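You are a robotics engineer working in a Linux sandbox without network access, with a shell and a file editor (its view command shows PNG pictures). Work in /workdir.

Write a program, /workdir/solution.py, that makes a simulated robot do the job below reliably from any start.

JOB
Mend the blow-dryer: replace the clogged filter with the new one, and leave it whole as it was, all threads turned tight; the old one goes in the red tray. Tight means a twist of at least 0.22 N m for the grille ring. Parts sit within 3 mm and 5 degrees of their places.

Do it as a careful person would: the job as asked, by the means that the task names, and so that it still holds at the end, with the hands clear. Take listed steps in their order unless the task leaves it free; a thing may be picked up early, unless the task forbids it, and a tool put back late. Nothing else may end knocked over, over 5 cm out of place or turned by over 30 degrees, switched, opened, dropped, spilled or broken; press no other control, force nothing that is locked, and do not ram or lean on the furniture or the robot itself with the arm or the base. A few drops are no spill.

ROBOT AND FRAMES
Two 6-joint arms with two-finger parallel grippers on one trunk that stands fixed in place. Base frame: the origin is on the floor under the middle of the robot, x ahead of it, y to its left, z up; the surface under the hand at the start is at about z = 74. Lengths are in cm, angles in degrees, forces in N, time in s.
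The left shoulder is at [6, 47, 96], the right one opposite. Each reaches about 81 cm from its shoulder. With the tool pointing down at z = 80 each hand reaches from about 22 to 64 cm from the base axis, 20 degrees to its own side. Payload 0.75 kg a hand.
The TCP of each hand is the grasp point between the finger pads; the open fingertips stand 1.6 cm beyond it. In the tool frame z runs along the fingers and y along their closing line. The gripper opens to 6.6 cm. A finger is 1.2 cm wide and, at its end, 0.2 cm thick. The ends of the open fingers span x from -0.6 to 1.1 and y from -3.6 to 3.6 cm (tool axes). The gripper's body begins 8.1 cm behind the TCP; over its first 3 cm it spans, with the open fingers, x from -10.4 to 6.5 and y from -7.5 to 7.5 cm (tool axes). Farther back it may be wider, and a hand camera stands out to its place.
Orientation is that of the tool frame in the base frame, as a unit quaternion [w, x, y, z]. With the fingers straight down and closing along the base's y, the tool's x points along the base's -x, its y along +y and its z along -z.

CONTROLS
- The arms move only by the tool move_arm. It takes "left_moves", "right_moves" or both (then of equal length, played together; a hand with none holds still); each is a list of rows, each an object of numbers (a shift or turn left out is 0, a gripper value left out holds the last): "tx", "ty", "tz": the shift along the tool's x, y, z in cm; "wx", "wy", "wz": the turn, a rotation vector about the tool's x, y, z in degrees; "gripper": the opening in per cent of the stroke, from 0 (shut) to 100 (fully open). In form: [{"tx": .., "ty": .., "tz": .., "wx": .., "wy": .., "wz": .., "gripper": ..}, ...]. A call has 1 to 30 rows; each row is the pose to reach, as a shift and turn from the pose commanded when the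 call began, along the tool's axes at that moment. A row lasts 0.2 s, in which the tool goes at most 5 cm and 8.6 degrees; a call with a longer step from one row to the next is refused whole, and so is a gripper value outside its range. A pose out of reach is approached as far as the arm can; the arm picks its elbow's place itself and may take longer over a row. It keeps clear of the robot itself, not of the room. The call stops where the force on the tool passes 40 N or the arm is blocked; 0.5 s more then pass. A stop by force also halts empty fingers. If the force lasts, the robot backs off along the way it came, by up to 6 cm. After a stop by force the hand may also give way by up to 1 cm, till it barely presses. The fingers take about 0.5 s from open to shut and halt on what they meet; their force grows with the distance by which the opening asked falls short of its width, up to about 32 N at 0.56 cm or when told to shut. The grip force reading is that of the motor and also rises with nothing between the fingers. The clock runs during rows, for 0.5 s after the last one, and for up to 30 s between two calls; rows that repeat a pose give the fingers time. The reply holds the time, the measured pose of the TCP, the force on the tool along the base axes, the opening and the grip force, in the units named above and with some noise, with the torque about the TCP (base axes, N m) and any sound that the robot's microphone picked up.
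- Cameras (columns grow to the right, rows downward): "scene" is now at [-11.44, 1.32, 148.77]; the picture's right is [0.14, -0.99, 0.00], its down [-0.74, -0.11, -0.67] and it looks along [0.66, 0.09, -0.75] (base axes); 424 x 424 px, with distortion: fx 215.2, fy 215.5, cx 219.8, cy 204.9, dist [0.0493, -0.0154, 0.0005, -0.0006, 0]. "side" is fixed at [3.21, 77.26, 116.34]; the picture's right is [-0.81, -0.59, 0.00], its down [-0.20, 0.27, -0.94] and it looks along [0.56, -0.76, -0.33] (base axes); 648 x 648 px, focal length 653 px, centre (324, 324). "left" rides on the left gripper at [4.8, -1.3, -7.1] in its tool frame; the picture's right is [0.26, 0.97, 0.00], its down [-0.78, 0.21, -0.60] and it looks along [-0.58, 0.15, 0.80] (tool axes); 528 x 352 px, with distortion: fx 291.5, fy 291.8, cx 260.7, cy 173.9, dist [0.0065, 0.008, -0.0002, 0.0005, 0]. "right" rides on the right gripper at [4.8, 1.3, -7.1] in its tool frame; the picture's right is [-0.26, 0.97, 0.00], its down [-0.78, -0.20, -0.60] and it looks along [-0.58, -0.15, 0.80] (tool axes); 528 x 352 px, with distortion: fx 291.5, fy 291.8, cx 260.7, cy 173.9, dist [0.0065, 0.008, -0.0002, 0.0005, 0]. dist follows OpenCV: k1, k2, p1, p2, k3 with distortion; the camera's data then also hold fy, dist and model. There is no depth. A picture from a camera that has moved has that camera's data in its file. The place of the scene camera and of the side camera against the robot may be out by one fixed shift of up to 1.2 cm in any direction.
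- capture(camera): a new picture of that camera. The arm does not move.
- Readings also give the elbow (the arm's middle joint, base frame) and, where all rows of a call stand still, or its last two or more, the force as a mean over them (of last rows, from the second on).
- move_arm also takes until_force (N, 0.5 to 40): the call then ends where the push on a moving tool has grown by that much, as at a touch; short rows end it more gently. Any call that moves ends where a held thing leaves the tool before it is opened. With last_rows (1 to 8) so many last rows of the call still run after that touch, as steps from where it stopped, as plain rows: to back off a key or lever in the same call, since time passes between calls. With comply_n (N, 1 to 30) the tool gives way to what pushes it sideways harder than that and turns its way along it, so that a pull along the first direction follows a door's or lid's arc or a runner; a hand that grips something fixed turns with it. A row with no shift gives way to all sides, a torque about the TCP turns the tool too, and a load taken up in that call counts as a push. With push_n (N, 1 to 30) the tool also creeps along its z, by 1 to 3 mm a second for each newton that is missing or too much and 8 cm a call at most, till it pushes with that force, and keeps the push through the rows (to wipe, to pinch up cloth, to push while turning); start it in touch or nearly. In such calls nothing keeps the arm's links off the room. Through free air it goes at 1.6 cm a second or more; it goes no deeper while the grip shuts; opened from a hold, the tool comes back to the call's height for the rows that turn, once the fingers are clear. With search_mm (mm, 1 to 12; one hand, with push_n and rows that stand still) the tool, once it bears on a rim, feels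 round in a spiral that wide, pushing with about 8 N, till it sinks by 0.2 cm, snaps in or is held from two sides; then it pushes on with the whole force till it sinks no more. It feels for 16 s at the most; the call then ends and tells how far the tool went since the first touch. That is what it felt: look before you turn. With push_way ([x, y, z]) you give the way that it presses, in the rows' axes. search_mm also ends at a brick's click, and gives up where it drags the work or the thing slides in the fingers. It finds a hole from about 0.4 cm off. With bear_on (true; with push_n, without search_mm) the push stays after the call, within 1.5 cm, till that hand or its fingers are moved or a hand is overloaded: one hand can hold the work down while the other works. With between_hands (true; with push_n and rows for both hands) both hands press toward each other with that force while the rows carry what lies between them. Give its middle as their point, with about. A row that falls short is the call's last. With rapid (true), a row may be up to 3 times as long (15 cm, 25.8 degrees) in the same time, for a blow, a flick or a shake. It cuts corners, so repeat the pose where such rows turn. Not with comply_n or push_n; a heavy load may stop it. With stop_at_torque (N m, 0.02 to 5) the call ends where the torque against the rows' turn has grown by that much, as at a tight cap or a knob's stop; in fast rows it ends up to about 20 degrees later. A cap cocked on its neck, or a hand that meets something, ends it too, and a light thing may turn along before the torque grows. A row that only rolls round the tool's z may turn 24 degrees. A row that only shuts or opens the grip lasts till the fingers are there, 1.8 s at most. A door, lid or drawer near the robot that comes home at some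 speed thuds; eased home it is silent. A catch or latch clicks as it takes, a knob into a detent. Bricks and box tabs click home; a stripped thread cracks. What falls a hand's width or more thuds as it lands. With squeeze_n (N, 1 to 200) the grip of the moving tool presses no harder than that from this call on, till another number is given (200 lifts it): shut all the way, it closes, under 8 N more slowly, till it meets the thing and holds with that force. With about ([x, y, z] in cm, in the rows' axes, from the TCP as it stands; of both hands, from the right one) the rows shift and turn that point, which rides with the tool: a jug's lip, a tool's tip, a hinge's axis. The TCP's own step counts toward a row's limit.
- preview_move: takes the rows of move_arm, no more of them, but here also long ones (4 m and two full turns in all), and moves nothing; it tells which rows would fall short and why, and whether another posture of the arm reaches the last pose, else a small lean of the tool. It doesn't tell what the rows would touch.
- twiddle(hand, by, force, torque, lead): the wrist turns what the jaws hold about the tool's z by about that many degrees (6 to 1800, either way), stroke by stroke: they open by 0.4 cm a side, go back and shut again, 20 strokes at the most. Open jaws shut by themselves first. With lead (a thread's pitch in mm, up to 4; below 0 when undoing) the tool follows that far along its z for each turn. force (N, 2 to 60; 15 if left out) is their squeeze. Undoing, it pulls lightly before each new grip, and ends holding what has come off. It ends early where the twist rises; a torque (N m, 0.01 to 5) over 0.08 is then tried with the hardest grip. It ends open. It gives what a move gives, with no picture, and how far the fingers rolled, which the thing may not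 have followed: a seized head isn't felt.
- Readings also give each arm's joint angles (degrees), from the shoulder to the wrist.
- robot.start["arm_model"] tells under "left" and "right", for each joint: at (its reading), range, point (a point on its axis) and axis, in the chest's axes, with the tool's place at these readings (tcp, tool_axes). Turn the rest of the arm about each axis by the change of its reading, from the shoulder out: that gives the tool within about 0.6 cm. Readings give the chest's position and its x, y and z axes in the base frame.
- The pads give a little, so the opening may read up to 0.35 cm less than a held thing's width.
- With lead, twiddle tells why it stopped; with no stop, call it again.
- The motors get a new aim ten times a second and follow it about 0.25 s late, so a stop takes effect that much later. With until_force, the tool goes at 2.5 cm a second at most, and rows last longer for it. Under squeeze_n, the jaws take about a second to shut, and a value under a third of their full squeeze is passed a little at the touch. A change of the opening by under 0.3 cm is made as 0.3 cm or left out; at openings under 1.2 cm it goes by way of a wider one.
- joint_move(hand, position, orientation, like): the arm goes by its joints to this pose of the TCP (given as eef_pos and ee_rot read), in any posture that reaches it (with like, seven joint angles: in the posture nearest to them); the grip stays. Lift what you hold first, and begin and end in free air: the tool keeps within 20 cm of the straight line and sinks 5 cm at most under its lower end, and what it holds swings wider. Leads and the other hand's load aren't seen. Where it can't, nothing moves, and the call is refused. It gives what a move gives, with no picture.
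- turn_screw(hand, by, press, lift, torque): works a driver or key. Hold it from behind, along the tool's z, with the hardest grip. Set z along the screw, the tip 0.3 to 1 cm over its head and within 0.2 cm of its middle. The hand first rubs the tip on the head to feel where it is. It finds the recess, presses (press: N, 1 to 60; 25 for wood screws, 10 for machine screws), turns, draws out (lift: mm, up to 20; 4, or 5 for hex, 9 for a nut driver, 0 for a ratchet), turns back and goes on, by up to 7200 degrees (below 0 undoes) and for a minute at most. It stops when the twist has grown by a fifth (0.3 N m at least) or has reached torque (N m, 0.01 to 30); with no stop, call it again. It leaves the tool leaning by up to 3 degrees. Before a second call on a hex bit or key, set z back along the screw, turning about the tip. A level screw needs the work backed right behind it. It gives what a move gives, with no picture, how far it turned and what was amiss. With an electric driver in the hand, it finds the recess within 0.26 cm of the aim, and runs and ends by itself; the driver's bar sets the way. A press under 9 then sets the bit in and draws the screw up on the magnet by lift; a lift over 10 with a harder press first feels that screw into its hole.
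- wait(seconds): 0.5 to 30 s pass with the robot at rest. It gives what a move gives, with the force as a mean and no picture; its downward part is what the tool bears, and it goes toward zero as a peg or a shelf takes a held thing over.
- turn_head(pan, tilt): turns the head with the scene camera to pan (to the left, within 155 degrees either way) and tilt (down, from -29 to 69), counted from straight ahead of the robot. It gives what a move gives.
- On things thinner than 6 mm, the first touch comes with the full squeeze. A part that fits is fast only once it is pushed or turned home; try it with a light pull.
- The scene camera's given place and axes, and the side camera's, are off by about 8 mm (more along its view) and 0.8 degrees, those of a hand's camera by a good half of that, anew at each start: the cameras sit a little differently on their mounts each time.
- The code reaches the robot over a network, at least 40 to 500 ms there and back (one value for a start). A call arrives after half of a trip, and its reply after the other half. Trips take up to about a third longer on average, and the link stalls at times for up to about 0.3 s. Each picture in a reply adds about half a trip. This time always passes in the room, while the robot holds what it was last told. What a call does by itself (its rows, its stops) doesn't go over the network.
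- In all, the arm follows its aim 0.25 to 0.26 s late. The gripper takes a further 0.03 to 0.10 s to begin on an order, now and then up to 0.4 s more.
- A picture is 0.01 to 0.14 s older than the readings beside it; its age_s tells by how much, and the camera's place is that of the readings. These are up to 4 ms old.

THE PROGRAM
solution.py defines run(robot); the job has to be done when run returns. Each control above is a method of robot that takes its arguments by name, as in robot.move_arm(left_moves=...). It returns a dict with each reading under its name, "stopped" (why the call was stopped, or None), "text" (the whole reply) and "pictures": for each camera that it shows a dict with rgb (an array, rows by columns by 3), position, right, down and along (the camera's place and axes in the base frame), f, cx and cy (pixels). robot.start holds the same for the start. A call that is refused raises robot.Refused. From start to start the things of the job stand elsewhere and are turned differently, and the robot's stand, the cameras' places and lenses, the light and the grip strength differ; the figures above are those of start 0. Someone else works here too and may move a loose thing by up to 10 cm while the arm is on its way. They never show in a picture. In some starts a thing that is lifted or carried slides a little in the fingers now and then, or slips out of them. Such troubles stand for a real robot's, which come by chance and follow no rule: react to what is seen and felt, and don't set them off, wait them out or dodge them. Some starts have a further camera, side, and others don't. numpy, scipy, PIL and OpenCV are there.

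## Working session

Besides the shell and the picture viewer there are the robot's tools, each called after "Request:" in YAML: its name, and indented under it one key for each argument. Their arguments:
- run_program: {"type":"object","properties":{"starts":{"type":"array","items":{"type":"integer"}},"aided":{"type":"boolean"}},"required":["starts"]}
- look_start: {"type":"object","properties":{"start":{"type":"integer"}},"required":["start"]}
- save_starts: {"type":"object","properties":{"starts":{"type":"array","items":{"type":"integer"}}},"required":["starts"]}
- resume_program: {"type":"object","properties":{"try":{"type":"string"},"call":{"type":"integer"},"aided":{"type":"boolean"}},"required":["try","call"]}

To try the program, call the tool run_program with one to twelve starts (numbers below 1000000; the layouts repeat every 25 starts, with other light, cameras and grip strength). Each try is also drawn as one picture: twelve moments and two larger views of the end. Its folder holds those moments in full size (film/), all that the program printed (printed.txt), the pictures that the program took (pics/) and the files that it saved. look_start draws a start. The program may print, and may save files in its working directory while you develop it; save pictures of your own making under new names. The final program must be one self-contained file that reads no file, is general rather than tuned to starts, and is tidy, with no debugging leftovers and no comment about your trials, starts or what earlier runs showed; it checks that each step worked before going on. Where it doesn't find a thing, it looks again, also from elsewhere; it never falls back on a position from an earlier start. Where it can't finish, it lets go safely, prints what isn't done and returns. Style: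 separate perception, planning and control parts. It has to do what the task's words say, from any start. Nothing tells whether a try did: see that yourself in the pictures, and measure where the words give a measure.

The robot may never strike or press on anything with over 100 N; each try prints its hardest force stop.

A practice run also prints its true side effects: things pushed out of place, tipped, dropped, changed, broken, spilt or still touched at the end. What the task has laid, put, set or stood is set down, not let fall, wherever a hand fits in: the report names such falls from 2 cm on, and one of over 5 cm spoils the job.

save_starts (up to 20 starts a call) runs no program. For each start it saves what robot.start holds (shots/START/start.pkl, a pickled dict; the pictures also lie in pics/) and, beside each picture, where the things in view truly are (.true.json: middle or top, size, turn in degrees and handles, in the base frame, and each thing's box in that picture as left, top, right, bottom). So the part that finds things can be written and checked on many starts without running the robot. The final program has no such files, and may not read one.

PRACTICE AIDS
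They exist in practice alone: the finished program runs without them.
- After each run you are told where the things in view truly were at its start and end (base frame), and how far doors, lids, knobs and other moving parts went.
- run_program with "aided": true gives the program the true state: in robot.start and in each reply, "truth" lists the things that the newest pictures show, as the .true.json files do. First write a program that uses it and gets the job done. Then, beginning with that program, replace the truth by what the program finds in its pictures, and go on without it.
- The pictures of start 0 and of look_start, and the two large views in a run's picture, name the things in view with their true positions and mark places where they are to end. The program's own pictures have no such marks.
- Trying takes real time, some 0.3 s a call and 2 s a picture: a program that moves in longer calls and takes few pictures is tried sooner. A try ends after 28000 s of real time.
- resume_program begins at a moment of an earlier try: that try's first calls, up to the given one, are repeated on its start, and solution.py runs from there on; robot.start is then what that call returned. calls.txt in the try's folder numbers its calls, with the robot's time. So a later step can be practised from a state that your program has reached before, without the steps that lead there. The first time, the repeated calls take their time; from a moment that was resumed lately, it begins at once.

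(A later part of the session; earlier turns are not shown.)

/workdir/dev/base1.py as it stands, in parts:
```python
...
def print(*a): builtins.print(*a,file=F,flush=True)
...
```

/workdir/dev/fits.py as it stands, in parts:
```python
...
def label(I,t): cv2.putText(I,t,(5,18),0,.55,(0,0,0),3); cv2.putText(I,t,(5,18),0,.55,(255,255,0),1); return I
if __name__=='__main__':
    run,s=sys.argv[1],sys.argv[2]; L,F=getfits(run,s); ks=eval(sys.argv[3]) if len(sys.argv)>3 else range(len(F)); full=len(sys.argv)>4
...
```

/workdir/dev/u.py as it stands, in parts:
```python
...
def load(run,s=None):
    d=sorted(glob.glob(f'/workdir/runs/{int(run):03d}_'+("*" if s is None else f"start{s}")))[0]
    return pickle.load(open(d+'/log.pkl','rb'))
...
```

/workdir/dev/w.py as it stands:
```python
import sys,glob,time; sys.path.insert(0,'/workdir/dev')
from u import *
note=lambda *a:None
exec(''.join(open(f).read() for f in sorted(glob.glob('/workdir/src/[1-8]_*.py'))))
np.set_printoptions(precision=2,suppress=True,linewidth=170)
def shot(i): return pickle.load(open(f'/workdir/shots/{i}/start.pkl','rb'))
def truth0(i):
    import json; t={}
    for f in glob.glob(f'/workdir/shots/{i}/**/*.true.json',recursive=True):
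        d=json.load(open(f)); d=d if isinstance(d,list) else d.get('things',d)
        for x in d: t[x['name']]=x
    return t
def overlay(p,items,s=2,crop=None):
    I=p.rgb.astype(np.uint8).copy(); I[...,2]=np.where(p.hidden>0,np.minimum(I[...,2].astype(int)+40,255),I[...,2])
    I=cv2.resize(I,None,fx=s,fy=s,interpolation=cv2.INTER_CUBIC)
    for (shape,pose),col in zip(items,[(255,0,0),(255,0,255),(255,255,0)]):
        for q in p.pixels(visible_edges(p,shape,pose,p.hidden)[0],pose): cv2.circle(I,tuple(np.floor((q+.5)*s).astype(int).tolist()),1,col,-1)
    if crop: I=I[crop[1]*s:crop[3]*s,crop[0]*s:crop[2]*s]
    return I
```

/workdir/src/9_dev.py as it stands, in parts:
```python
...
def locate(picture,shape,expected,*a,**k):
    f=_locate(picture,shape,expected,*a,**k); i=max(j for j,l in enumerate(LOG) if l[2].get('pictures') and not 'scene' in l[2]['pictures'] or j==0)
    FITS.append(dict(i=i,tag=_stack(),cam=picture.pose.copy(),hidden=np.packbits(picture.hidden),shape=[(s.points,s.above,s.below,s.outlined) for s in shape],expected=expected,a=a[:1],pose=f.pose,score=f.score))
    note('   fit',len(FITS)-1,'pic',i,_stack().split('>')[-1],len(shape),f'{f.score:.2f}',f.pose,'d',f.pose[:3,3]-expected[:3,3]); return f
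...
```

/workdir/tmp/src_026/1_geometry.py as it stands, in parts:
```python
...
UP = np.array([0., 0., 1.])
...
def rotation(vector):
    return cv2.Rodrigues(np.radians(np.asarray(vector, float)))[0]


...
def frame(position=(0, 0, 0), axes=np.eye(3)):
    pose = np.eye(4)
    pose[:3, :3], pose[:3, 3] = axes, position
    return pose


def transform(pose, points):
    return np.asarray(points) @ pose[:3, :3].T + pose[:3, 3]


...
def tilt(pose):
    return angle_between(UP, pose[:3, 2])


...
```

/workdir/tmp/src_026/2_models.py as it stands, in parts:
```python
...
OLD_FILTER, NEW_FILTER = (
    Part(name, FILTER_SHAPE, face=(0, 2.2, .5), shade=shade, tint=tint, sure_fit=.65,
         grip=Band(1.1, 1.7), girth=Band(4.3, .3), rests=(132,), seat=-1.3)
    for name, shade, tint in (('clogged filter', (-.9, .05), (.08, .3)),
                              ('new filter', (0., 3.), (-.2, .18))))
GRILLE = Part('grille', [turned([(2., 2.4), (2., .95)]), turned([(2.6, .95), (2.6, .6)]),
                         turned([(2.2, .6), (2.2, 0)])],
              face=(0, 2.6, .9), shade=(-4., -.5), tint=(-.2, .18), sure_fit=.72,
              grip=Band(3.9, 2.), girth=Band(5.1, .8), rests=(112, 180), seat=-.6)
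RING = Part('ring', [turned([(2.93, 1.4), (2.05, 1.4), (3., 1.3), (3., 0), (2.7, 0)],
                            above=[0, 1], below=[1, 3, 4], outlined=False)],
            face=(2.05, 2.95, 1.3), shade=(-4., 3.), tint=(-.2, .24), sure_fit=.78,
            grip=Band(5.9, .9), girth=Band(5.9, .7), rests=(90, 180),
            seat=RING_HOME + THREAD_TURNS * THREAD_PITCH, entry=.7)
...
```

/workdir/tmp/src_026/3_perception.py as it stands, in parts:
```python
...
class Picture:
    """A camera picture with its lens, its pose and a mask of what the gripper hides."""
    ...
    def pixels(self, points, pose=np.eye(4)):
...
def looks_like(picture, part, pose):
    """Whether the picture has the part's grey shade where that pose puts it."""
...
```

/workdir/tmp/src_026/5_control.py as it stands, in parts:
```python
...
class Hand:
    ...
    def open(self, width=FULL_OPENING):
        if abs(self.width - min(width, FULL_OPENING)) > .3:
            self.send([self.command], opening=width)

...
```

```bash
cd /workdir && python dev/ringlog.py 033 5 | cut -c1-900; cat > dev/t1.py <<'E'
from w import *
L=pickle.load(open('/workdir/runs/033_start309/log.pkl','rb'));F=pickle.load(open('/workdir/runs/033_start309/fits.pkl','rb'))
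print(len(L),len(F))
import collections
print(collections.Counter(f['tag'] for f in F).most_common(12))
f=[f for f in F if 'locate_on_neck' in f['tag']][-1]
print([t for t in L[f['i']][2]['truth']][:4])
E
cd dev && python t1.py; du -sh /workdir/runs; df -h /workdir | tail -1
```

```text
== start309

227:DROP !slip 232:q33 (0.1 0.1 0.5 t16) saw[-0.0 -0.1 1.0|-5 16] 243:take w5.96 (0.3 0.0 0.9 t16) lift True 
249:DROP !slip 253:q34 (-0.6 -0.6 0.3 t35) saw[-0.5 -0.8 0.8|-18 -14] !moved 257:q34  saw[-0.4 -0.8 0.5|-21 -13] !moved 269:q9 [52.5 14.2 89.7]t35 saw[17.2 18.2 -12.5|88 5] !noreach 272:q33 (-0.6 -0.6 0.3 t35) saw[-0.5 -0.5 0.7|15 -16] !moved 276:q34  saw[-0.4 -0.8 0.5|-19 -16] 
== start406

196:DROP !slip 200:q31 [53.5 15.1 89.8]t11 saw[0.1 -0.1 0.8|-7 -2] 210:take w5.94 (0.0 0.1 0.5 t9) lift True 223:q25 [38.8 24.7 74.7]t0 saw[-13.8 10.2 -14.6|4 -4] 230:take w5.97 [38.8 24.6 74.7]t0 
233:DROP !slip 316:q133 (0.1 -1.3 2.6 t5) saw[-9.2 -5.0 -12.4|-85 -9] !noreach 406:q133  saw[-9.2 -5.0 -12.4|-84 -9] !noreach 496:q133  saw[-8.9 -5.0 -12.3|-85 -10] !noreach 512:q63  saw[-21.0 -17.7 -13.6|69 41] 
== start413

185:DROP !slip 189:q38 (-0.1 0.0 0.4 t13) saw[-0.1 -0.1 1.0|-0 -12] 197:take w5.88 (-0.1 0.0 0.5 t13) lift True 
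203:DROP !slip 208:q36 (-1.3 -0.1 0.4 t40) saw[-0.9 0.0 1.2|4 -38] !moved 213:q36  saw[-1.3 0.0 0.9|3 -6] 219:take w5.82 (-1.0 0.1 0.5 t37) lift True 239:q117 [34.5 30.9 74.7]t0 saw[-13.3 9.0 -14.6|-6 -0] !moved 243:q42  saw[-12.8 11.1 -14.8|-2 -1] 251:take w5.96 [34.4 30.9 74.7]t0 275:q37 (0.1 0.0 -0.3 t2) saw[-0.1 -0.0 0.3|-0 1] 
== start436

232:DROP !slip 236:q35 (0.0 -0.6 0.4 t32) saw[0.1 -0.1 0.9|29 3] 245:take w5.93 (-0.1 -0.5 0.4 t32) lift True 259:q37 [40.6 23.3 74.7]t0 saw[-13.2 7.2 -15.0|-3 -0] 268:take w5.89 [40.6 23.3 74.7]t0 
271:DROP !slip 359:q134 (-1.0 -1.6 2.8 t3) saw[-9.0 -5.9 -11.2|-85 -19] !moved 
== start455

180:DROP !slip 184:q41 (-0.1 0.1 0.6 t10) saw[-0.0 -0.1 1.1|-10 -2] 196:take w5.94 (0.0 0.1 0.7 t10) lift True 
201:DROP !slip 290:q-58 (0.6 1.7 0.2 t48) saw[0.6 1.7 0.6|-8 -9] 299:take w5.25 (1.3 2.7 -0.8 t67) !miss 386:q141 (1.3 3.0 -1.3 t75) saw[-9.2 -5.7 -11.6|-83 -16] !noreach 470:q141  saw[-9.2 -5.8 -11.8|84 -20] !noreach 552:q142  saw[-0.4 -0.4 0.5|-14 19] !moved 643:q-58  saw[-0.0 0.1 0.2|-1 1] 
== start466

189:DROP !slip 193:q41 (0.6 0.2 0.4 t31) saw[0.1 0.1 1.0|-14 26] !moved 207:q41  saw[0.0 0.1 1.0|-14 24] !moved 218:q42  saw[-0.0 0.0 1.0|-12 24] !moved 230:q42  saw[-0.1 -0.0 1.1|-12 24] !moved 241:q42  saw[0.1 0.1 1.2|-12 26] !moved 256:q42  saw[0.1 0.1 1.0|-14 26] 
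== start469

191:DROP !slip 195:q36 (0.0 0.1 0.4 t15) saw[0.1 -0.1 0.8|-10 -2] 210:take w5.99 (0.0 0.1 0.4 t14) lift True 
216:DROP !slip 221:q35 (0.7 0.3 0.4 t36) saw[0.3 0.1 1.3|-12 33] !moved 294:q56  saw[-21.8 -19.8 -13.8|-32 -24] !moved 347:q8  saw[11.0 13.2 -12.0|81 7] !noreach 398:q9  saw[10.6 13.1 -11.7|82 9] !noreach 449:q8  saw[10.8 13.1 -12.1|82 9] 
== start477

167:DROP !slip 172:q40 (-0.2 0.0 0.5 t13) saw[-0.1 -0.0 1.0|-0 -13] 182:take w5.9 (-0.2 0.0 0.5 t12) lift True 
188:DROP !slip 191:q39 (1.3 -0.4 2.1 t0) saw[-0.0 0.2 0.2|14 11] !moved 230:q47  saw[-11.5 -1.7 -12.2|74 30] !moved 234:q161  saw[-8.4 -3.8 -11.2|-70 33] !moved 248:q9  saw[15.3 23.5 -10.7|-86 -13] !moved 253:q10  saw[15.6 23.5 -10.6|-84 -16] 
318 537
[('close_dryer>put_in>bring>_pick_and_drop>pick_up>grasp>see>best_fit>locate_lying>best_fit', 216), ('close_dryer>put_in>bring>find>see>best_fit>locate_lying>best_fit', 85), ('close_dryer>put_in>bring>find>see>locate_on_neck>best_fit', 46), ('close_dryer>put_in>bring>_pick_and_drop>pick_up>grasp>see>locate_on_neck>best_fit', 45), ('put_in>bring>_pick_and_drop>pick_up>pick_up>grasp>see>best_fit>locate_lying>best_fit', 34), ('put_in>bring>find>see>best_fit>locate_lying>best_fit', 32), ('close_dryer>put_in>bring>find>see>track_dryer', 15), ('close_dryer>put_in>bring>_pick_and_drop>pick_up>pick_up>grasp>see>best_fit>locate_lying>best_fit', 8), ('close_dryer>put_in>bring>_pick_and_drop>pick_up>grasp>see>track_dryer', 7), ('take_off>bring>find>see>best_fit>locate_lying>best_fit', 6), ('take_off>bring>_pick_and_drop>pick_up>pick_up>grasp>see>track_dryer', 4), ('close_dryer>put_in>bring>_exp>insert>watch>see_held>locate_held>best_fit', 4)]
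[{'name': 'new filter', 'centre': [53.1, 14.9, 88.7], 'size': [4.4, 4.4, 2.4], 'yaw': 135.0, 'tilt': 1, 'foot_top_z': [87.4, 89.9]}, {'name': 'black grille', 'centre': [53.1, 14.8, 89.4], 'size': [5.2, 5.2, 2.4], 'yaw': -104.0, 'tilt': 1, 'foot_top_z': [88.1, 90.6]}, {'name': 'grille ring', 'centre': [52.5, 14.2, 89.7], 'size': [6.0, 6.0, 1.4], 'yaw': -62.0, 'tilt': 35, 'foot_top_z': [86.9, 92.6]}, {'name': 'clogged filter', 'centre': [38.7, 3.2, 75.2], 'size': [4.4, 4.4, 2.4], 'yaw': -85.0, 'tilt': 0, 'foot_top_z': [74.0, 76.4]}]
8.2G	/workdir/runs
/dev/vda        252G  9.7G   72G  12% /
```

```bash
cd /workdir/dev && cat > mkneck.py <<'E'
from w import *
D=[]
for d in sorted(glob.glob('/workdir/runs/033_*')+glob.glob('/workdir/runs/026_*')):
    L=pickle.load(open(d+'/log.pkl','rb'));F=pickle.load(open(d+'/fits.pkl','rb'))
    T={};TT=[]
    for l in L:
        for t in l[2].get('truth') or []: T[t['name']]=dict(t,at=len(TT))
        TT.append(dict(T))
    seen=set();keys={}
    for f in F:
        if 'locate_on_neck' in f['tag'] and len(f['shape'])==1 and f['i'] not in seen:
            seen.add(f['i']); i=f['i']; t=TT[i]
            r=t['grille ring']; b=[v for k,v in t.items() if k.startswith('black')][0]
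            dryer=f['expected']@frame(-RING.seat*UP)
            off=np.array(r['centre'])-b['centre']
            key=(tuple(off.round(0)),r['tilt']//5,'grasp' in f['tag'],tuple((f['cam'][:3,3]/1.0).round()))
            if keys.get(key,0)>=1: continue
            keys[key]=keys.get(key,0)+1
            pic=list(L[i][2]['pictures'].values())[0]
            D.append(dict(run=d[-12:],i=i,pic=pic,cam=f['cam'],hidden=f['hidden'],dryer=dryer,off=off,tilt=r['tilt'],fresh=r['at']==i,gz=b['centre'][2],grasp='grasp' in f['tag']))
pickle.dump(D,open('/workdir/tmp/neck.pkl','wb'))
print(len(D))
for k,x in enumerate(D): print(k,x['run'],x['i'],x['off'],x['tilt'],'fresh' if x['fresh'] else 'OLD',x['gz'],'G' if x['grasp'] else '')
E
python mkneck.py | awk 'NR==1||!($0~/-0\.[3-7]\] [0-3] /)'
```

```text
123
2 026_start309 288 [-0.1  0.2  0.5] 20 fresh 89.4 
3 026_start309 290 [-0.1  0.2  0.5] 20 fresh 89.4 G
4 026_start309 294 [-0.1  0.2  0.5] 20 fresh 89.4 G
5 026_start309 384 [ 0.1 -0.4  0.4] 29 fresh 89.4 
6 026_start309 387 [ 0.1 -0.4  0.4] 29 fresh 89.4 G
7 026_start309 388 [ 0.1 -0.4  0.4] 29 fresh 89.4 
8 026_start309 389 [ 0.1 -0.4  0.4] 29 fresh 89.4 
18 026_start459 60 [-0.4  0.   0.5] 21 fresh 89.4 
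19 026_start459 63 [-0.4  0.   0.5] 21 fresh 89.4 G
20 026_start459 66 [-0.4  0.   0.5] 21 fresh 89.4 G
29 026_start487 228 [-0.1  0.1 -0.3] 4 fresh 89.4 
31 033_start309 233 [0.1 0.1 0.5] 16 fresh 89.4 
32 033_start309 235 [0.1 0.1 0.5] 16 fresh 89.4 G
33 033_start309 242 [0.1 0.1 0.5] 16 fresh 89.4 G
34 033_start309 254 [-0.6 -0.6  0.3] 35 fresh 89.4 
35 033_start309 256 [-0.6 -0.6  0.3] 35 fresh 89.4 G
36 033_start309 258 [-0.6 -0.6  0.3] 35 fresh 89.4 
37 033_start309 260 [-0.6 -0.6  0.3] 35 fresh 89.4 G
38 033_start309 273 [-0.6 -0.6  0.3] 35 fresh 89.4 
39 033_start309 275 [-0.6 -0.6  0.3] 35 fresh 89.4 G
40 033_start309 279 [-0.6 -0.6  0.3] 35 fresh 89.4 G
41 033_start309 281 [-0.6 -0.6  0.3] 35 fresh 89.4 
42 033_start309 283 [-0.6 -0.6  0.3] 35 fresh 89.4 G
43 033_start309 289 [-0.6 -0.6  0.3] 35 fresh 89.4 
44 033_start309 291 [-0.6 -0.6  0.3] 35 fresh 89.4 G
45 033_start309 297 [-0.6 -0.6  0.3] 35 fresh 89.4 
46 033_start309 307 [-0.6 -0.6  0.3] 35 fresh 89.4 G
47 033_start309 309 [-0.6 -0.6  0.3] 35 fresh 89.4 
48 033_start309 311 [-0.6 -0.6  0.3] 35 fresh 89.4 G
50 033_start406 201 [0.  0.1 0.4] 11 fresh 89.4 
51 033_start406 237 [  15.2 -101.4  -81.1] 113 fresh 89.4 
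52 033_start406 317 [-182.3 -324.7  -86.4] 90 fresh 89.4 
53 033_start406 319 [-182.3 -324.7  -86.4] 90 fresh 89.4 
54 033_start406 623 [-182.3 -324.7  -86.4] 90 fresh 89.4 
56 033_start413 190 [-0.1  0.   0.4] 13 fresh 89.4 
57 033_start413 209 [-1.3 -0.1  0.4] 40 fresh 89.4 
58 033_start413 211 [-1.3 -0.1  0.4] 40 fresh 89.4 G
59 033_start413 214 [-1.3 -0.1  0.4] 40 fresh 89.4 
62 033_start436 237 [ 0.  -0.6  0.4] 32 fresh 89.4 
63 033_start436 239 [ 0.  -0.6  0.4] 32 fresh 89.4 G
64 033_start436 244 [ 0.  -0.6  0.4] 32 fresh 89.4 G
65 033_start436 276 [  12.9 -287.6  -86.4] 90 fresh 89.4 
66 033_start436 360 [  30.  -469.1  -86.4] 90 fresh 89.4 
67 033_start436 445 [  30.  -469.1  -86.4] 90 fresh 89.4 
68 033_start436 449 [  30.  -469.1  -86.4] 90 fresh 89.4 
70 033_start455 185 [-0.1  0.1  0.6] 10 fresh 89.4 
71 033_start455 187 [-0.1  0.1  0.6] 10 fresh 89.4 G
72 033_start455 194 [-0.1  0.1  0.6] 10 fresh 89.4 G
73 033_start455 207 [0.6 1.7 0.2] 48 fresh 89.4 
74 033_start455 289 [0.6 1.7 0.2] 48 fresh 89.4 
75 033_start455 291 [0.6 1.7 0.2] 48 fresh 89.4 
76 033_start455 303 [-24.8  73.4 -88.7] 0 fresh 89.4 
77 033_start455 387 [-24.8  73.4 -88.7] 0 fresh 89.4 
78 033_start455 389 [-24.8  73.4 -88.7] 0 fresh 89.4 
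79 033_start455 555 [-24.8  73.4 -88.7] 0 fresh 89.4 G
80 033_start455 640 [-24.8  73.4 -88.7] 0 fresh 89.4 
81 033_start455 642 [-24.8  73.4 -88.7] 0 fresh 89.4 
82 033_start455 644 [-24.8  73.4 -88.7] 0 fresh 89.4 
83 033_start455 660 [-24.8  73.5 -88.7] 0 fresh 89.4 
84 033_start455 744 [-24.8  73.5 -88.7] 0 fresh 89.4 
85 033_start455 828 [-24.8  73.5 -88.7] 0 fresh 89.4 
86 033_start455 830 [-24.8  73.5 -88.7] 0 fresh 89.4 
87 033_start455 922 [-24.8  73.5 -88.7] 0 fresh 89.4 
89 033_start466 194 [0.6 0.2 0.4] 31 fresh 89.4 
90 033_start466 196 [0.6 0.2 0.4] 31 fresh 89.4 G
91 033_start466 205 [0.6 0.2 0.4] 31 fresh 89.4 G
92 033_start466 208 [0.6 0.2 0.4] 31 fresh 89.4 
93 033_start466 244 [0.6 0.2 0.4] 31 fresh 89.4 G
94 033_start466 257 [0.6 0.2 0.4] 31 fresh 89.4 
95 033_start466 259 [0.6 0.2 0.4] 31 fresh 89.4 G
96 033_start466 270 [0.6 0.2 0.4] 31 fresh 89.4 G
97 033_start466 276 [0.6 0.2 0.4] 31 fresh 89.4 G
98 033_start466 291 [0.6 0.2 0.4] 31 fresh 89.4 G
99 033_start466 307 [0.6 0.2 0.4] 31 fresh 89.4 G
100 033_start466 315 [0.6 0.2 0.4] 31 fresh 89.4 G
101 033_start466 361 [  7.4   1.7 -14.7] 180 fresh 89.4 
102 033_start466 379 [  7.4   1.7 -14.7] 180 fresh 89.4 
104 033_start469 196 [0.  0.1 0.4] 15 fresh 89.4 
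105 033_start469 222 [0.7 0.3 0.4] 36 fresh 89.4 
106 033_start469 224 [0.7 0.3 0.4] 36 fresh 89.4 G
107 033_start469 226 [0.7 0.3 0.4] 36 fresh 89.4 
108 033_start469 351 [0.7 0.3 0.4] 36 fresh 89.4 
109 033_start469 799 [0.7 0.3 0.4] 36 fresh 89.4 
110 033_start469 801 [0.7 0.3 0.4] 36 fresh 89.4 
111 033_start469 803 [0.7 0.3 0.4] 36 fresh 89.4 G
112 033_start469 805 [0.7 0.3 0.4] 36 fresh 89.4 
114 033_start477 173 [-0.2  0.   0.5] 13 fresh 89.4 
115 033_start477 175 [-0.2  0.   0.5] 13 fresh 89.4 G
116 033_start477 181 [-0.2  0.   0.5] 13 fresh 89.4 G
117 033_start477 192 [ 12.4  -7.2 -12.7] 49 fresh 89.4 
118 033_start477 194 [ 12.4  -7.2 -12.7] 49 fresh 89.4 G
119 033_start477 197 [ 12.4  -7.2 -12.7] 49 fresh 89.4 
120 033_start477 262 [ 12.4  -7.2 -12.7] 49 fresh 89.4 
121 033_start477 264 [ 12.4  -7.2 -12.7] 49 fresh 89.4 G
122 033_start477 427 [ 12.5  -6.9 -12.8] 45 fresh 89.4 G
```

```bash
cd /workdir/dev && cat > nk.py <<'E'
from w import *
D=pickle.load(open('/workdir/tmp/neck.pkl','rb'))
def P(k):
    x=D[k];p=Picture(x['pic']);p.pose=x['cam'];p.hidden=np.unpackbits(x['hidden'])[:p.hidden.size].reshape(p.hidden.shape).copy();return p
def tile(k,items,s=2,h=85):
    x=D[k];p=P(k);c=p.pixels(np.array([0,0,1.]),x['dryer']).astype(int)
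    I=overlay(p,items,s); I=cv2.copyMakeBorder(I,300,300,300,300,0)
    I=I[300+(c[1]-h)*s:300+(c[1]+h)*s,300+(c[0]-h-15)*s:300+(c[0]+h+15)*s].copy()
    cv2.putText(I,f"{k} t{x['tilt']}",(4,18),0,.6,(255,255,0),2); return I
def sheet(T,name,n=4):
    T=T+[0*T[0]]*(-len(T)%n)
    cv2.imwrite(f'/workdir/tmp/{name}.png',np.vstack([np.hstack(T[i:i+n]) for i in range(0,len(T),n)])[...,::-1])
if __name__=='__main__':
    sheet([tile(k,[]) for k in (5,6,34,35,57,58,73,75,89,91,105,106)],'a')
E
python nk.py
```

```text
(no output)
```

View /workdir/tmp/a.png

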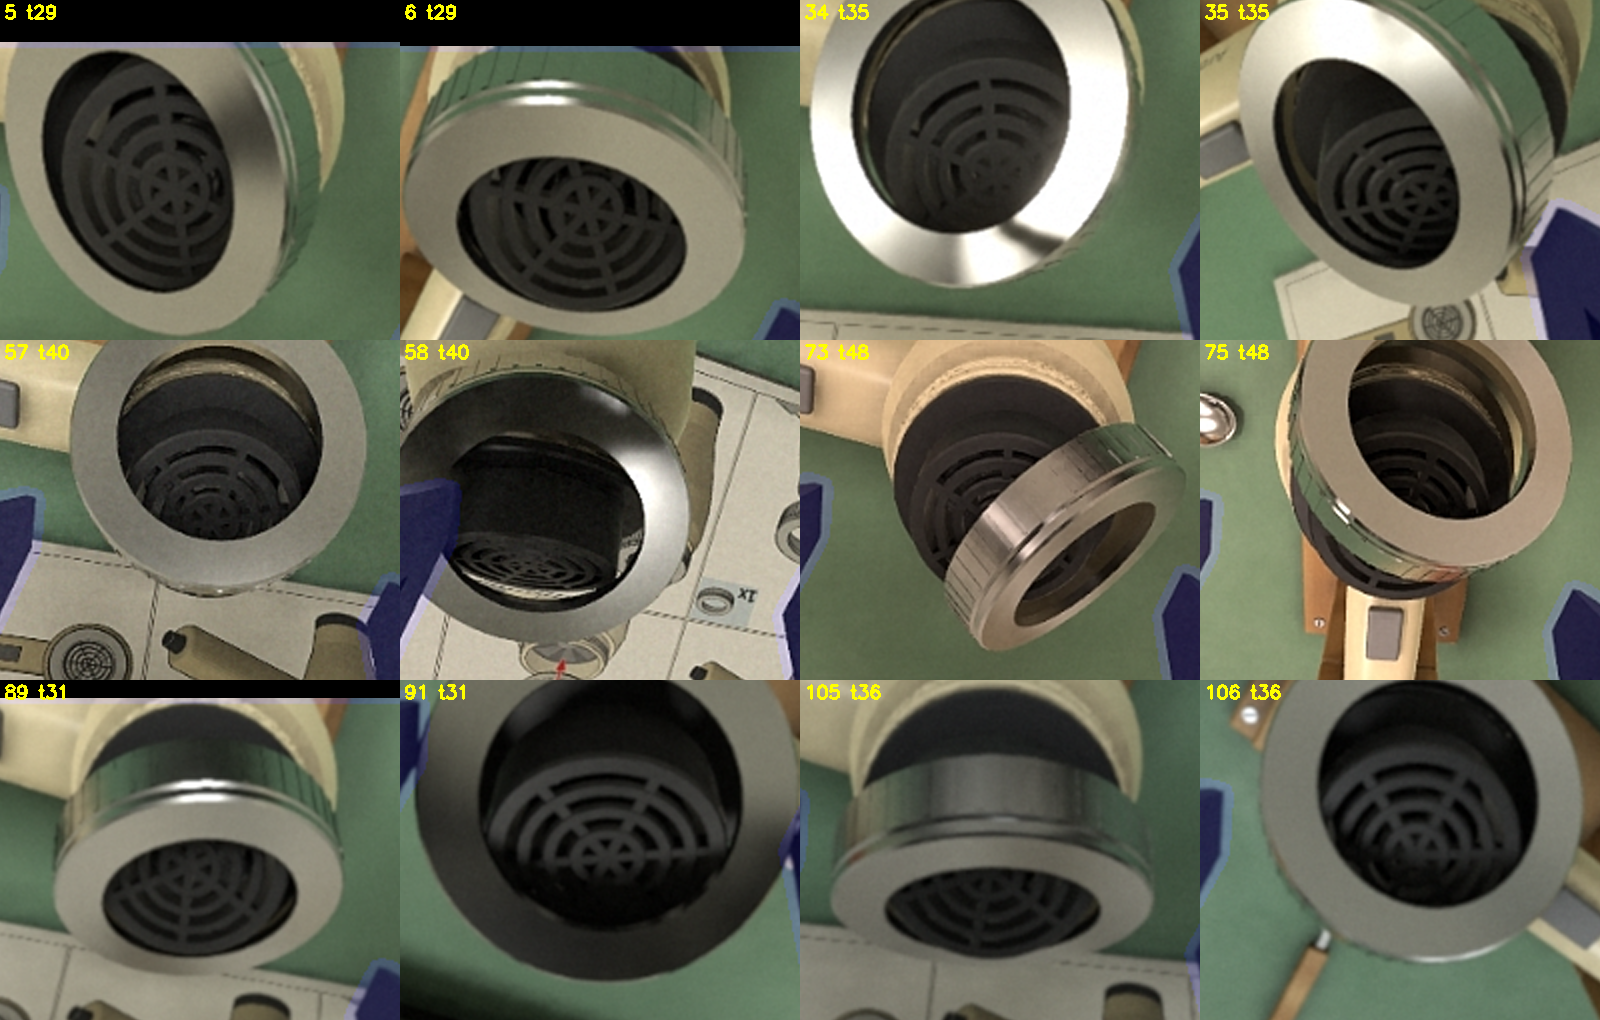

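```bash
cd /workdir/dev && cat > t2.py <<'E'
from nk import *
import multiprocessing as mp
def job(k):
    x=D[k];p=P(k);dryer=x['dryer'];part=RING
    seat = dryer @ frame(part.seat * UP)
    def can_rest(pose):
        offset = inv(seat) @ pose
        return transform(offset, part.points)[:, 2].min() > -2.2 and looks_like(p, part, pose)
    t=time.time()
    trials = [(seat, (.25, .25, .25, 2, 2, .1))] + [(dryer @ frame((part.entry + rise) * UP), (.8, .8, .5, 14, 14, .1)) for rise in (-.3, .6)]
    trials += [(dryer @ frame((part.entry -.3) * UP, rotation(yaw*UP)@rotation([0,35,0])), (.8, .8, .5, 9, 9, .1)) for yaw in range(0,360,30)]
    fits=[locate(p,part.shape,*tr,can_rest) for tr in trials]
    return k,fits,time.time()-t
if __name__=='__main__':
    cv2.setNumThreads(1)
    R=mp.Pool(2).map(job,range(len(D)))
    pickle.dump([(k,[(f.pose,f.score) for f in fits]) for k,fits,_ in R],open('/workdir/tmp/neckfits.pkl','wb'))
    for k,fits,t in R:
        x=D[k];b=max(fits,key=lambda f:f.score);o=inv(x['dryer'])@b.pose
        c=transform(b.pose,.7*UP)-transform(x['dryer'],.6*UP)
        low=transform(o,RING.points)[:,2].min()
        print(k,'G' if x['grasp'] else ' ','true',x['off'] if norm(x['off'])<5 else 'AWAY',x['tilt'],'| seat %.2f first3 %.2f best %.2f'%(fits[0].score,max(f.score for f in fits[:3]),b.score),c.round(1),round(tilt(o)),'low %.1f'%low)
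    print(np.mean([r[2] for r in R]))
E
time python t2.py | sed 's/  */ /g'
```

```text
0 true [ 0. 0. -0.7] 0 | seat 0.69 first3 0.69 best 0.69 [ 0.1 -0.3 -0.4] 2 low -0.6
1 true [ 0. 0. -0.3] 2 | seat 0.70 first3 0.71 best 0.71 [-0. 0. 0.] 0 low -0.1
2 true [-0.1 0.2 0.5] 20 | seat 0.68 first3 0.90 best 0.90 [ 0.1 -0. 0.3] 21 low -0.8
3 G true [-0.1 0.2 0.5] 20 | seat 0.42 first3 0.86 best 0.86 [0.1 0.5 0.8] 20 low -0.3
4 G true [-0.1 0.2 0.5] 20 | seat 0.35 first3 0.88 best 0.88 [-0. 0.4 0.6] 22 low -0.5
5 true [ 0.1 -0.4 0.4] 29 | seat 0.31 first3 0.88 best 0.88 [ 0.2 -0.8 0.6] 32 low -1.0
6 G true [ 0.1 -0.4 0.4] 29 | seat 0.35 first3 0.39 best 0.87 [ 0.1 -0.8 0.6] 33 low -1.1
7 true [ 0.1 -0.4 0.4] 29 | seat 0.36 first3 0.40 best 0.87 [ 0.1 -0.8 0.6] 33 low -1.1
8 true [ 0.1 -0.4 0.4] 29 | seat 0.35 first3 0.44 best 0.87 [ 0. -0.8 0.6] 33 low -1.1
9 true [ 0. 0. -0.7] 0 | seat 0.61 first3 0.63 best 0.63 [-0. 0.1 -0.3] 1 low -0.4
10 true [ 0. 0. -0.3] 3 | seat 0.74 first3 0.74 best 0.75 [ 0.1 0.1 -0.1] 1 low -0.3
11 true [ 0. 0. -0.7] 0 | seat 0.68 first3 0.69 best 0.69 [ 0. 0. -0.4] 1 low -0.6
12 true [ 0. 0. -0.3] 2 | seat 0.66 first3 0.67 best 0.68 [-0.1 -0.1 -0.1] 1 low -0.2
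13 true [ 0. 0. -0.7] 0 | seat 0.64 first3 0.64 best 0.64 [ 0.1 0. -0.4] 1 low -0.6
14 true [ 0.1 0.1 -0.3] 2 | seat 0.62 first3 0.62 best 0.63 [-0.1 -0.1 0. ] 2 low -0.1
15 true [ 0. 0. -0.7] 0 | seat 0.78 first3 0.78 best 0.78 [-0.1 -0. -0.5] 0 low -0.6
16 true [ 0.1 0. -0.3] 2 | seat 0.73 first3 0.74 best 0.74 [-0.2 -0. -0. ] 1 low -0.2
17 true [ 0. 0. -0.7] 0 | seat 0.68 first3 0.68 best 0.68 [ 0. -0.3 -0.4] 1 low -0.5
18 true [-0.4 0. 0.5] 21 | seat 0.80 first3 0.80 best 0.86 [-0.4 -0.1 0.7] 23 low -0.5
19 G true [-0.4 0. 0.5] 21 | seat 0.35 first3 0.85 best 0.86 [-0.8 0.2 0.5] 24 low -0.8
20 G true [-0.4 0. 0.5] 21 | seat 0.32 first3 0.88 best 0.88 [-0.3 0.1 0.6] 22 low -0.6
21 true [ 0. 0.1 -0.3] 2 | seat 0.68 first3 0.68 best 0.68 [-0.1 0.1 0. ] 2 low -0.2
22 true [ 0. 0. -0.7] 0 | seat 0.70 first3 0.70 best 0.70 [-0. -0.1 -0.4] 1 low -0.6
23 true [ 0. 0. -0.3] 3 | seat 0.68 first3 0.68 best 0.69 [-0.1 -0.1 -0.1] 1 low -0.2
24 true [ 0. 0. -0.7] 0 | seat 0.62 first3 0.62 best 0.62 [-0.1 0.1 -0.4] 1 low -0.6
25 true [ 0. 0. -0.3] 2 | seat 0.55 first3 0.55 best 0.56 [-0. -0. -0.] 2 low -0.3
26 true [ 0. 0. -0.7] 0 | seat 0.72 first3 0.72 best 0.72 [ 0. -0.2 -0.5] 1 low -0.6
27 true [ 0. 0.1 -0.3] 3 | seat 0.79 first3 0.79 best 0.79 [-0.1 -0. -0. ] 1 low -0.2
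28 true [ 0. 0. -0.7] 0 | seat 0.68 first3 0.68 best 0.68 [-0. 0.1 -0.4] 1 low -0.6
29 true [-0.1 0.1 -0.3] 4 | seat 0.82 first3 0.82 best 0.82 [-0.1 0.1 0. ] 1 low -0.1
30 true [ 0. 0. -0.7] 0 | seat 0.68 first3 0.72 best 0.72 [ 0.1 -0.3 -0.4] 2 low -0.6
31 true [0.1 0.1 0.5] 16 | seat 0.42 first3 0.91 best 0.92 [0.1 0. 0.7] 17 low -0.2
32 G true [0.1 0.1 0.5] 16 | seat 0.42 first3 0.78 best 0.79 [0.4 0.1 0.8] 16 low -0.1
33 G true [0.1 0.1 0.5] 16 | seat 0.43 first3 0.94 best 0.95 [ 0.2 -0.1 0.6] 14 low -0.2
34 true [-0.6 -0.6 0.3] 35 | seat 0.33 first3 0.94 best 0.94 [-0.8 -0.8 0.4] 36 low -1.4
35 G true [-0.6 -0.6 0.3] 35 | seat 0.32 first3 0.48 best 0.91 [-0.6 -0.2 0.5] 32 low -1.1
36 true [-0.6 -0.6 0.3] 35 | seat 0.29 first3 0.95 best 0.95 [-0.6 -0.5 0.3] 33 low -1.3
37 G true [-0.6 -0.6 0.3] 35 | seat 0.33 first3 0.56 best 0.93 [-0.4 -0.1 0.3] 32 low -1.3
38 true [-0.6 -0.6 0.3] 35 | seat 0.32 first3 0.92 best 0.92 [-0.3 -0.8 -0.1] 34 low -1.8
39 G true [-0.6 -0.6 0.3] 35 | seat 0.36 first3 0.90 best 0.90 [-0.7 -0.5 -0.4] 32 low -2.0
40 G true [-0.6 -0.6 0.3] 35 | seat 0.31 first3 0.53 best 0.93 [-0.5 -0.2 0.1] 31 low -1.4
41 true [-0.6 -0.6 0.3] 35 | seat 0.26 first3 0.95 best 0.95 [-0.5 -0.5 0. ] 33 low -1.6
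42 G true [-0.6 -0.6 0.3] 35 | seat 0.26 first3 0.92 best 0.93 [-0.3 -0.2 0.5] 32 low -1.1
43 true [-0.6 -0.6 0.3] 35 | seat 0.24 first3 0.94 best 0.94 [-0.5 -0.5 0.1] 33 low -1.6
44 G true [-0.6 -0.6 0.3] 35 | seat 0.32 first3 0.55 best 0.92 [-0.4 -0. 0.3] 31 low -1.3
45 true [-0.6 -0.6 0.3] 35 | seat 0.25 first3 0.93 best 0.93 [-0.4 -0.5 0.3] 33 low -1.3
46 G true [-0.6 -0.6 0.3] 35 | seat 0.35 first3 0.94 best 0.95 [-0.3 -0.4 1.2] 35 low -0.5
47 true [-0.6 -0.6 0.3] 35 | seat 0.25 first3 0.92 best 0.92 [-0.7 -1.7 0.2] 41 low -1.9
48 G true [-0.6 -0.6 0.3] 35 | seat 0.33 first3 0.42 best 0.90 [-0.9 -0.7 0.5] 38 low -1.4
49 true [ 0. 0. -0.7] 0 | seat 0.63 first3 0.63 best 0.63 [-0. 0.1 -0.5] 0 low -0.6
50 true [0. 0.1 0.4] 11 | seat 0.92 first3 0.92 best 0.92 [ 0. -0. 0.6] 9 low 0.0
51 true AWAY 113 | seat 0.36 first3 0.45 best 0.45 [-0.2 0.2 -0.5] 18 low -1.5
52 true AWAY 90 | seat 0.35 first3 0.46 best 0.47 [ 0. -0.8 -0.3] 36 low -2.0
53 true AWAY 90 | seat 0.36 first3 0.43 best 0.45 [-1. -0.3 -0.2] 33 low -1.9
54 true AWAY 90 | seat 0.31 first3 0.43 best 0.49 [-0.3 0.9 0.1] 39 low -1.7
55 true [ 0. 0. -0.7] 0 | seat 0.72 first3 0.75 best 0.75 [-0.1 -0.2 -0.4] 1 low -0.6
56 true [-0.1 0. 0.4] 13 | seat 0.91 first3 0.91 best 0.91 [-0.2 -0. 0.7] 13 low -0.1
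57 true [-1.3 -0.1 0.4] 40 | seat 0.32 first3 0.82 best 0.83 [-1.5 -0.1 0.7] 42 low -1.3
58 G true [-1.3 -0.1 0.4] 40 | seat 0.31 first3 0.50 best 0.82 [-1.4 -1.6 1.5] 40 low -0.4
59 true [-1.3 -0.1 0.4] 40 | seat 0.33 first3 0.81 best 0.82 [-1.4 -0.1 0.7] 41 low -1.2
60 true [ 0.1 0. -0.3] 2 | seat 0.68 first3 0.68 best 0.69 [-0.1 0. -0. ] 1 low -0.2
61 true [ 0. 0. -0.7] 0 | seat 0.61 first3 0.61 best 0.61 [-0. 0. -0.4] 1 low -0.6
62 true [ 0. -0.6 0.4] 32 | seat 0.28 first3 0.74 best 0.75 [ 0.1 -0.6 0.8] 30 low -0.7
63 G true [ 0. -0.6 0.4] 32 | seat 0.36 first3 0.73 best 0.84 [ 0.2 -0.5 0.3] 29 low -1.1
64 G true [ 0. -0.6 0.4] 32 | seat 0.37 first3 0.88 best 0.89 [ 0.2 -0.6 0.3] 29 low -1.1
65 true AWAY 90 | seat 0.31 first3 0.38 best 0.42 [-0.7 0. -0.3] 34 low -2.0
66 true AWAY 90 | seat 0.28 first3 0.46 best 0.46 [ 0.2 -0.3 -0.9] 26 low -2.2
67 true AWAY 90 | seat 0.27 first3 0.38 best 0.44 [-0.7 0.1 -0.3] 34 low -2.0
68 true AWAY 90 | seat 0.31 first3 0.42 best 0.45 [-0.1 0.8 -0.5] 40 low -2.4
69 true [ 0. 0. -0.7] 0 | seat 0.76 first3 0.77 best 0.77 [-0.1 0. -0.4] 1 low -0.6
70 true [-0.1 0.1 0.6] 10 | seat 0.90 first3 0.91 best 0.91 [-0.1 0. 0.8] 11 low 0.2
71 G true [-0.1 0.1 0.6] 10 | seat 0.40 first3 0.90 best 0.91 [-0. 0.1 0.8] 11 low 0.2
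72 G true [-0.1 0.1 0.6] 10 | seat 0.41 first3 0.95 best 0.95 [-0.1 0.2 0.7] 11 low 0.0
73 true [0.6 1.7 0.2] 48 | seat 0.31 first3 0.44 best 0.79 [0.5 1.7 0.4] 48 low -1.7
74 true [0.6 1.7 0.2] 48 | seat 0.31 first3 0.50 best 0.53 [ 0.2 -0.8 -0.3] 28 low -1.7
75 true [0.6 1.7 0.2] 48 | seat 0.39 first3 0.47 best 0.79 [0.6 1.8 0.5] 49 low -1.6
76 true AWAY 0 | seat 0.32 first3 0.40 best 0.51 [-1.3 -0.1 -0.2] 35 low -2.0
77 true AWAY 0 | seat 0.37 first3 0.50 best 0.51 [ 0.3 -0.9 0.3] 39 low -1.5
78 true AWAY 0 | seat 0.36 first3 0.43 best 0.57 [-1.3 -0.1 0.1] 35 low -1.6
79 G true AWAY 0 | seat 0.31 first3 0.45 best 0.50 [-0.2 0.1 -1.5] 19 low -2.5
80 true AWAY 0 | seat 0.35 first3 0.41 best 0.56 [-1.3 -0. 0.1] 34 low -1.6
81 true AWAY 0 | seat 0.31 first3 0.45 best 0.48 [ 0.3 -1. 0.4] 39 low -1.4
82 true AWAY 0 | seat 0.37 first3 0.50 best 0.54 [-0.1 1.1 -0.6] 32 low -2.2
83 true AWAY 0 | seat 0.34 first3 0.44 best 0.51 [-1.2 -0.2 0.2] 36 low -1.6
84 true AWAY 0 | seat 0.42 first3 0.48 best 0.48 [ 0.1 -0.8 -0.2] 31 low -1.7
85 true AWAY 0 | seat 0.35 first3 0.41 best 0.52 [-1.1 -0.2 -0.6] 30 low -2.1
86 true AWAY 0 | seat 0.41 first3 0.45 best 0.53 [ 0.2 -1.1 -0.2] 31 low -1.7
87 true AWAY 0 | seat 0.42 first3 0.42 best 0.53 [-0.1 1.1 0. ] 34 low -1.7
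88 true [ 0. 0. -0.7] 0 | seat 0.67 first3 0.67 best 0.67 [-0.1 -0.1 -0.4] 2 low -0.6
89 true [0.6 0.2 0.4] 31 | seat 0.31 first3 0.79 best 0.80 [0.5 0.1 0.6] 29 low -0.8
90 G true [0.6 0.2 0.4] 31 | seat 0.42 first3 0.76 best 0.77 [0.7 0.3 0.5] 26 low -0.8
91 G true [0.6 0.2 0.4] 31 | seat 0.40 first3 0.75 best 0.75 [0.9 0.4 0.2] 31 low -1.4
92 true [0.6 0.2 0.4] 31 | seat 0.34 first3 0.77 best 0.77 [0.6 0.3 0.3] 32 low -1.3
93 G true [0.6 0.2 0.4] 31 | seat 0.39 first3 0.78 best 0.78 [0.8 0.4 0.4] 30 low -1.1
94 true [0.6 0.2 0.4] 31 | seat 0.20 first3 0.76 best 0.77 [0.1 0.4 0.3] 29 low -1.1
95 G true [0.6 0.2 0.4] 31 | seat 0.40 first3 0.79 best 0.80 [0.7 0.3 0.4] 26 low -0.9
96 G true [0.6 0.2 0.4] 31 | seat 0.38 first3 0.77 best 0.78 [0.6 0.3 0.4] 27 low -1.0
97 G true [0.6 0.2 0.4] 31 | seat 0.39 first3 0.74 best 0.74 [0.9 0.5 0.1] 31 low -1.5
98 G true [0.6 0.2 0.4] 31 | seat 0.40 first3 0.80 best 0.81 [0.7 0.3 0.4] 28 low -1.0
99 G true [0.6 0.2 0.4] 31 | seat 0.39 first3 0.79 best 0.79 [0.6 0.3 0.4] 27 low -0.9
100 G true [0.6 0.2 0.4] 31 | seat 0.28 first3 0.71 best 0.71 [0.6 0.3 0.6] 27 low -0.7
101 true AWAY 180 | seat 0.35 first3 0.43 best 0.51 [1. 2.3 0.7] 52 low -1.5
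102 true AWAY 180 | seat 0.33 first3 0.42 best 0.43 [-0.9 -0.1 0.2] 35 low -1.5
103 true [ 0. 0. -0.7] 0 | seat 0.57 first3 0.60 best 0.60 [-0.1 0. -0.4] 1 low -0.6
104 true [0. 0.1 0.4] 15 | seat 0.92 first3 0.93 best 0.93 [0.1 0.2 0.6] 15 low -0.3
105 true [0.7 0.3 0.4] 36 | seat 0.34 first3 0.47 best 0.72 [0.6 0. 0.6] 33 low -1.0
106 G true [0.7 0.3 0.4] 36 | seat 0.33 first3 0.84 best 0.84 [1.1 0.2 0.6] 37 low -1.2
107 true [0.7 0.3 0.4] 36 | seat 0.26 first3 0.41 best 0.74 [ 0.5 0.6 -0.4] 35 low -2.1
108 true [0.7 0.3 0.4] 36 | seat 0.26 first3 0.53 best 0.69 [ 0.5 0.6 -0.4] 35 low -2.1
109 true [0.7 0.3 0.4] 36 | seat 0.27 first3 0.69 best 0.76 [ 0.7 0.4 -0.3] 36 low -2.0
110 true [0.7 0.3 0.4] 36 | seat 0.25 first3 0.84 best 0.86 [ 0.7 0.6 -0.4] 35 low -2.1
111 G true [0.7 0.3 0.4] 36 | seat 0.28 first3 0.85 best 0.85 [ 0.7 0.2 -0.3] 34 low -2.0
112 true [0.7 0.3 0.4] 36 | seat 0.33 first3 0.62 best 0.73 [ 0.6 0.3 -0.3] 35 low -2.0
113 true [ 0. 0. -0.7] 0 | seat 0.66 first3 0.71 best 0.71 [ 0.1 -0.2 -0.5] 1 low -0.6
114 true [-0.2 0. 0.5] 13 | seat 0.91 first3 0.91 best 0.91 [-0.2 -0. 0.7] 14 low -0.1
115 G true [-0.2 0. 0.5] 13 | seat 0.38 first3 0.75 best 0.78 [-0.2 0.1 0.4] 14 low -0.4
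116 G true [-0.2 0. 0.5] 13 | seat 0.44 first3 0.91 best 0.91 [-0.1 0. 0.7] 14 low -0.1
117 true AWAY 49 | seat 0.44 first3 0.51 best 0.51 [ 0.2 0.2 -0.4] 14 low -1.2
118 G true AWAY 49 | seat 0.39 first3 0.42 best 0.48 [ 0.5 -0.9 0. ] 35 low -1.7
119 true AWAY 49 | seat 0.41 first3 0.47 best 0.53 [-0.5 -0.1 0.6] 44 low -1.4
120 true AWAY 49 | seat 0.30 first3 0.45 best 0.53 [-0.5 -0. 0.7] 43 low -1.3
121 G true AWAY 49 | seat 0.34 first3 0.57 best 0.63 [ 0.6 -0.3 -1.3] 4 low -1.6
122 G true AWAY 45 | seat 0.44 first3 0.48 best 0.48 [ 0.8 -0.4 -0.7] 15 low -1.5
1.9092711433162535
real	2m2.100s
user	3m52.520s
sys	0m1.152s
```

```bash
cd /workdir/dev && cat > mkneck2.py <<'E'
from w import *
D=[]
for d in sorted(glob.glob('/workdir/runs/0[123]*')):
    try: F=pickle.load(open(d+'/fits.pkl','rb'))
    except Exception: continue
    if not any('locate_on_neck' in f.get('tag','') for f in F): continue
    L=pickle.load(open(d+'/log.pkl','rb'))
    T={};TT=[]
    for l in L:
        for t in l[2].get('truth') or []: T[t['name']]=dict(t,at=len(TT))
        TT.append(dict(T))
    seen=set();keys={}
    for f in F:
        if 'locate_on_neck' in f['tag'] and len(f['shape'])==3 and f['i'] not in seen:
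            seen.add(f['i']); i=f['i']; t=TT[i]
            gr=abs(f['shape'][0][0][0,0]-2)<.1
            name='black grille' if gr else 'new filter' if 'put_in' in f['tag'] else 'clogged filter'
            part={'black grille':GRILLE,'new filter':NEW_FILTER,'clogged filter':OLD_FILTER}[name]
            if name not in t: continue
            r=t[name]
            if abs(f['a'][0][0]-.25)>.01: continue
            dryer=f['expected']@frame(-part.seat*UP)
            home=[x['black grille']['centre'] for x in TT if 'black grille' in x][0]
            off=np.array(r['centre'])-home
            key=(name,tuple(off.round(0)),r['tilt']//5,'grasp' in f['tag'],tuple((f['cam'][:3,3]/2.0).round()))
            normal=r['tilt']<5 and norm(off)<1.5
            if normal: key=(name,)
            if key in keys or normal and not d.split('/')[-1][:3] in ('025','026'): continue
            keys[key]=1
            pic=list(L[i][2]['pictures'].values())[0]
            D.append(dict(run=d.split('/')[-1],i=i,pic=pic,cam=f['cam'],hidden=f['hidden'],dryer=dryer,off=off,tilt=r['tilt'],name=name,fresh=r['at']==i,grasp='grasp' in f['tag']))
pickle.dump(D,open('/workdir/tmp/neck2.pkl','wb'))
print(len(D))
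for k,x in enumerate(D): print(k,x['run'],x['i'],x['name'][:5],x['off'],x['tilt'],'' if x['fresh'] else 'OLD','G' if x['grasp'] else '',end=' | ')
E
time python mkneck2.py | sed 's/  */ /g'
```

```text
46
0 014_start20 79 black [-10.2 -21.2 -11. ] 82 | 1 015_start12 242 black [ 0.9 -0.4 0.3] 5 | 2 016_start6 64 black [-1. -0.3 0.3] 5 | 3 016_start6 67 black [-1. -0.3 0.3] 5 G | 4 016_start6 70 black [-1. -0.3 0.3] 5 G | 5 017_start21 77 black [-17. 20.8 -13.9] 0 | 6 017_start4 112 black [-27.1 24.9 -13.1] 150 | 7 017_start4 198 black [-27.1 24.9 -13.1] 150 | 8 022_start119 69 black [-1.1 -0.2 0.3] 5 | 9 022_start119 72 black [-1.1 -0.2 0.3] 5 G | 10 022_start119 76 black [-1.1 -0.2 0.3] 5 G | 11 022_start119 97 clogg [-1. -0.3 -0.4] 5 G | 12 022_start119 102 clogg [-1. -0.3 -0.4] 5 G | 13 022_start119 181 black [-0.9 -0.3 0.3] 5 | 14 025_start309 67 black [0.1 0. 0.3] 0 | 15 025_start319 61 black [0.4 0.1 0.3] 2 | 16 025_start319 96 clogg [ 0.4 0. -0.4] 2 G | 17 025_start402 68 black [ 0.3 -0.1 0.3] 1 | 18 025_start406 73 black [0. 0.1 0.3] 0 | 19 025_start411 63 black [0.2 0.2 0.3] 2 | 20 025_start411 98 clogg [ 0.2 0.2 -0.4] 2 G | 21 025_start413 64 black [0.1 0.1 0.3] 0 | 22 025_start413 94 clogg [ 0. 0.1 -0.4] 0 G | 23 025_start420 60 black [0.1 0.1 0.3] 1 | 24 025_start423 66 black [0.2 0.1 0.3] 1 | 25 025_start423 90 clogg [ 0.3 0.1 -0.4] 1 | 26 025_start423 137 new f [ 0.4 0.1 -0.4] 2 | 27 025_start434 63 black [0.3 0.1 0.3] 2 | 28 025_start444 69 black [-0.6 0.2 0.3] 3 | 29 025_start444 104 clogg [-0.5 0.1 -0.4] 3 G | 30 026_start309 62 black [-0.1 0. 0.3] 0 | 31 026_start406 61 black [0.2 0.2 0.3] 1 | 32 026_start406 96 clogg [ 0.2 0.1 -0.4] 1 G | 33 026_start431 63 black [0.3 0.1 0.3] 1 | 34 026_start436 61 black [ 0.1 -0.1 0.3] 1 | 35 026_start436 87 clogg [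 0.1 -0.1 -0.4] 1 | 36 026_start455 61 black [0.1 0.1 0.3] 1 | 37 026_start459 87 black [-0.1 0.2 0.3] 0 | 38 026_start466 66 black [ 0.3 -0.2 0.3] 2 | 39 026_start466 108 clogg [ 0.3 -0.3 -0.4] 2 G | 40 026_start469 68 black [ 0.3 -0.2 0.3] 2 | 41 026_start469 100 clogg [ 0.4 -0.2 -0.4] 2 G | 42 026_start469 150 new f [ 0.3 -0.1 -0.4] 2 | 43 026_start477 66 black [0.4 0. 0.3] 2 | 44 026_start477 102 clogg [ 0.4 0. -0.4] 2 G | 45 026_start487 72 black [ 0.5 -0.3 0.3] 3 | 
real	0m9.155s
user	0m4.096s
sys	0m3.218s
```

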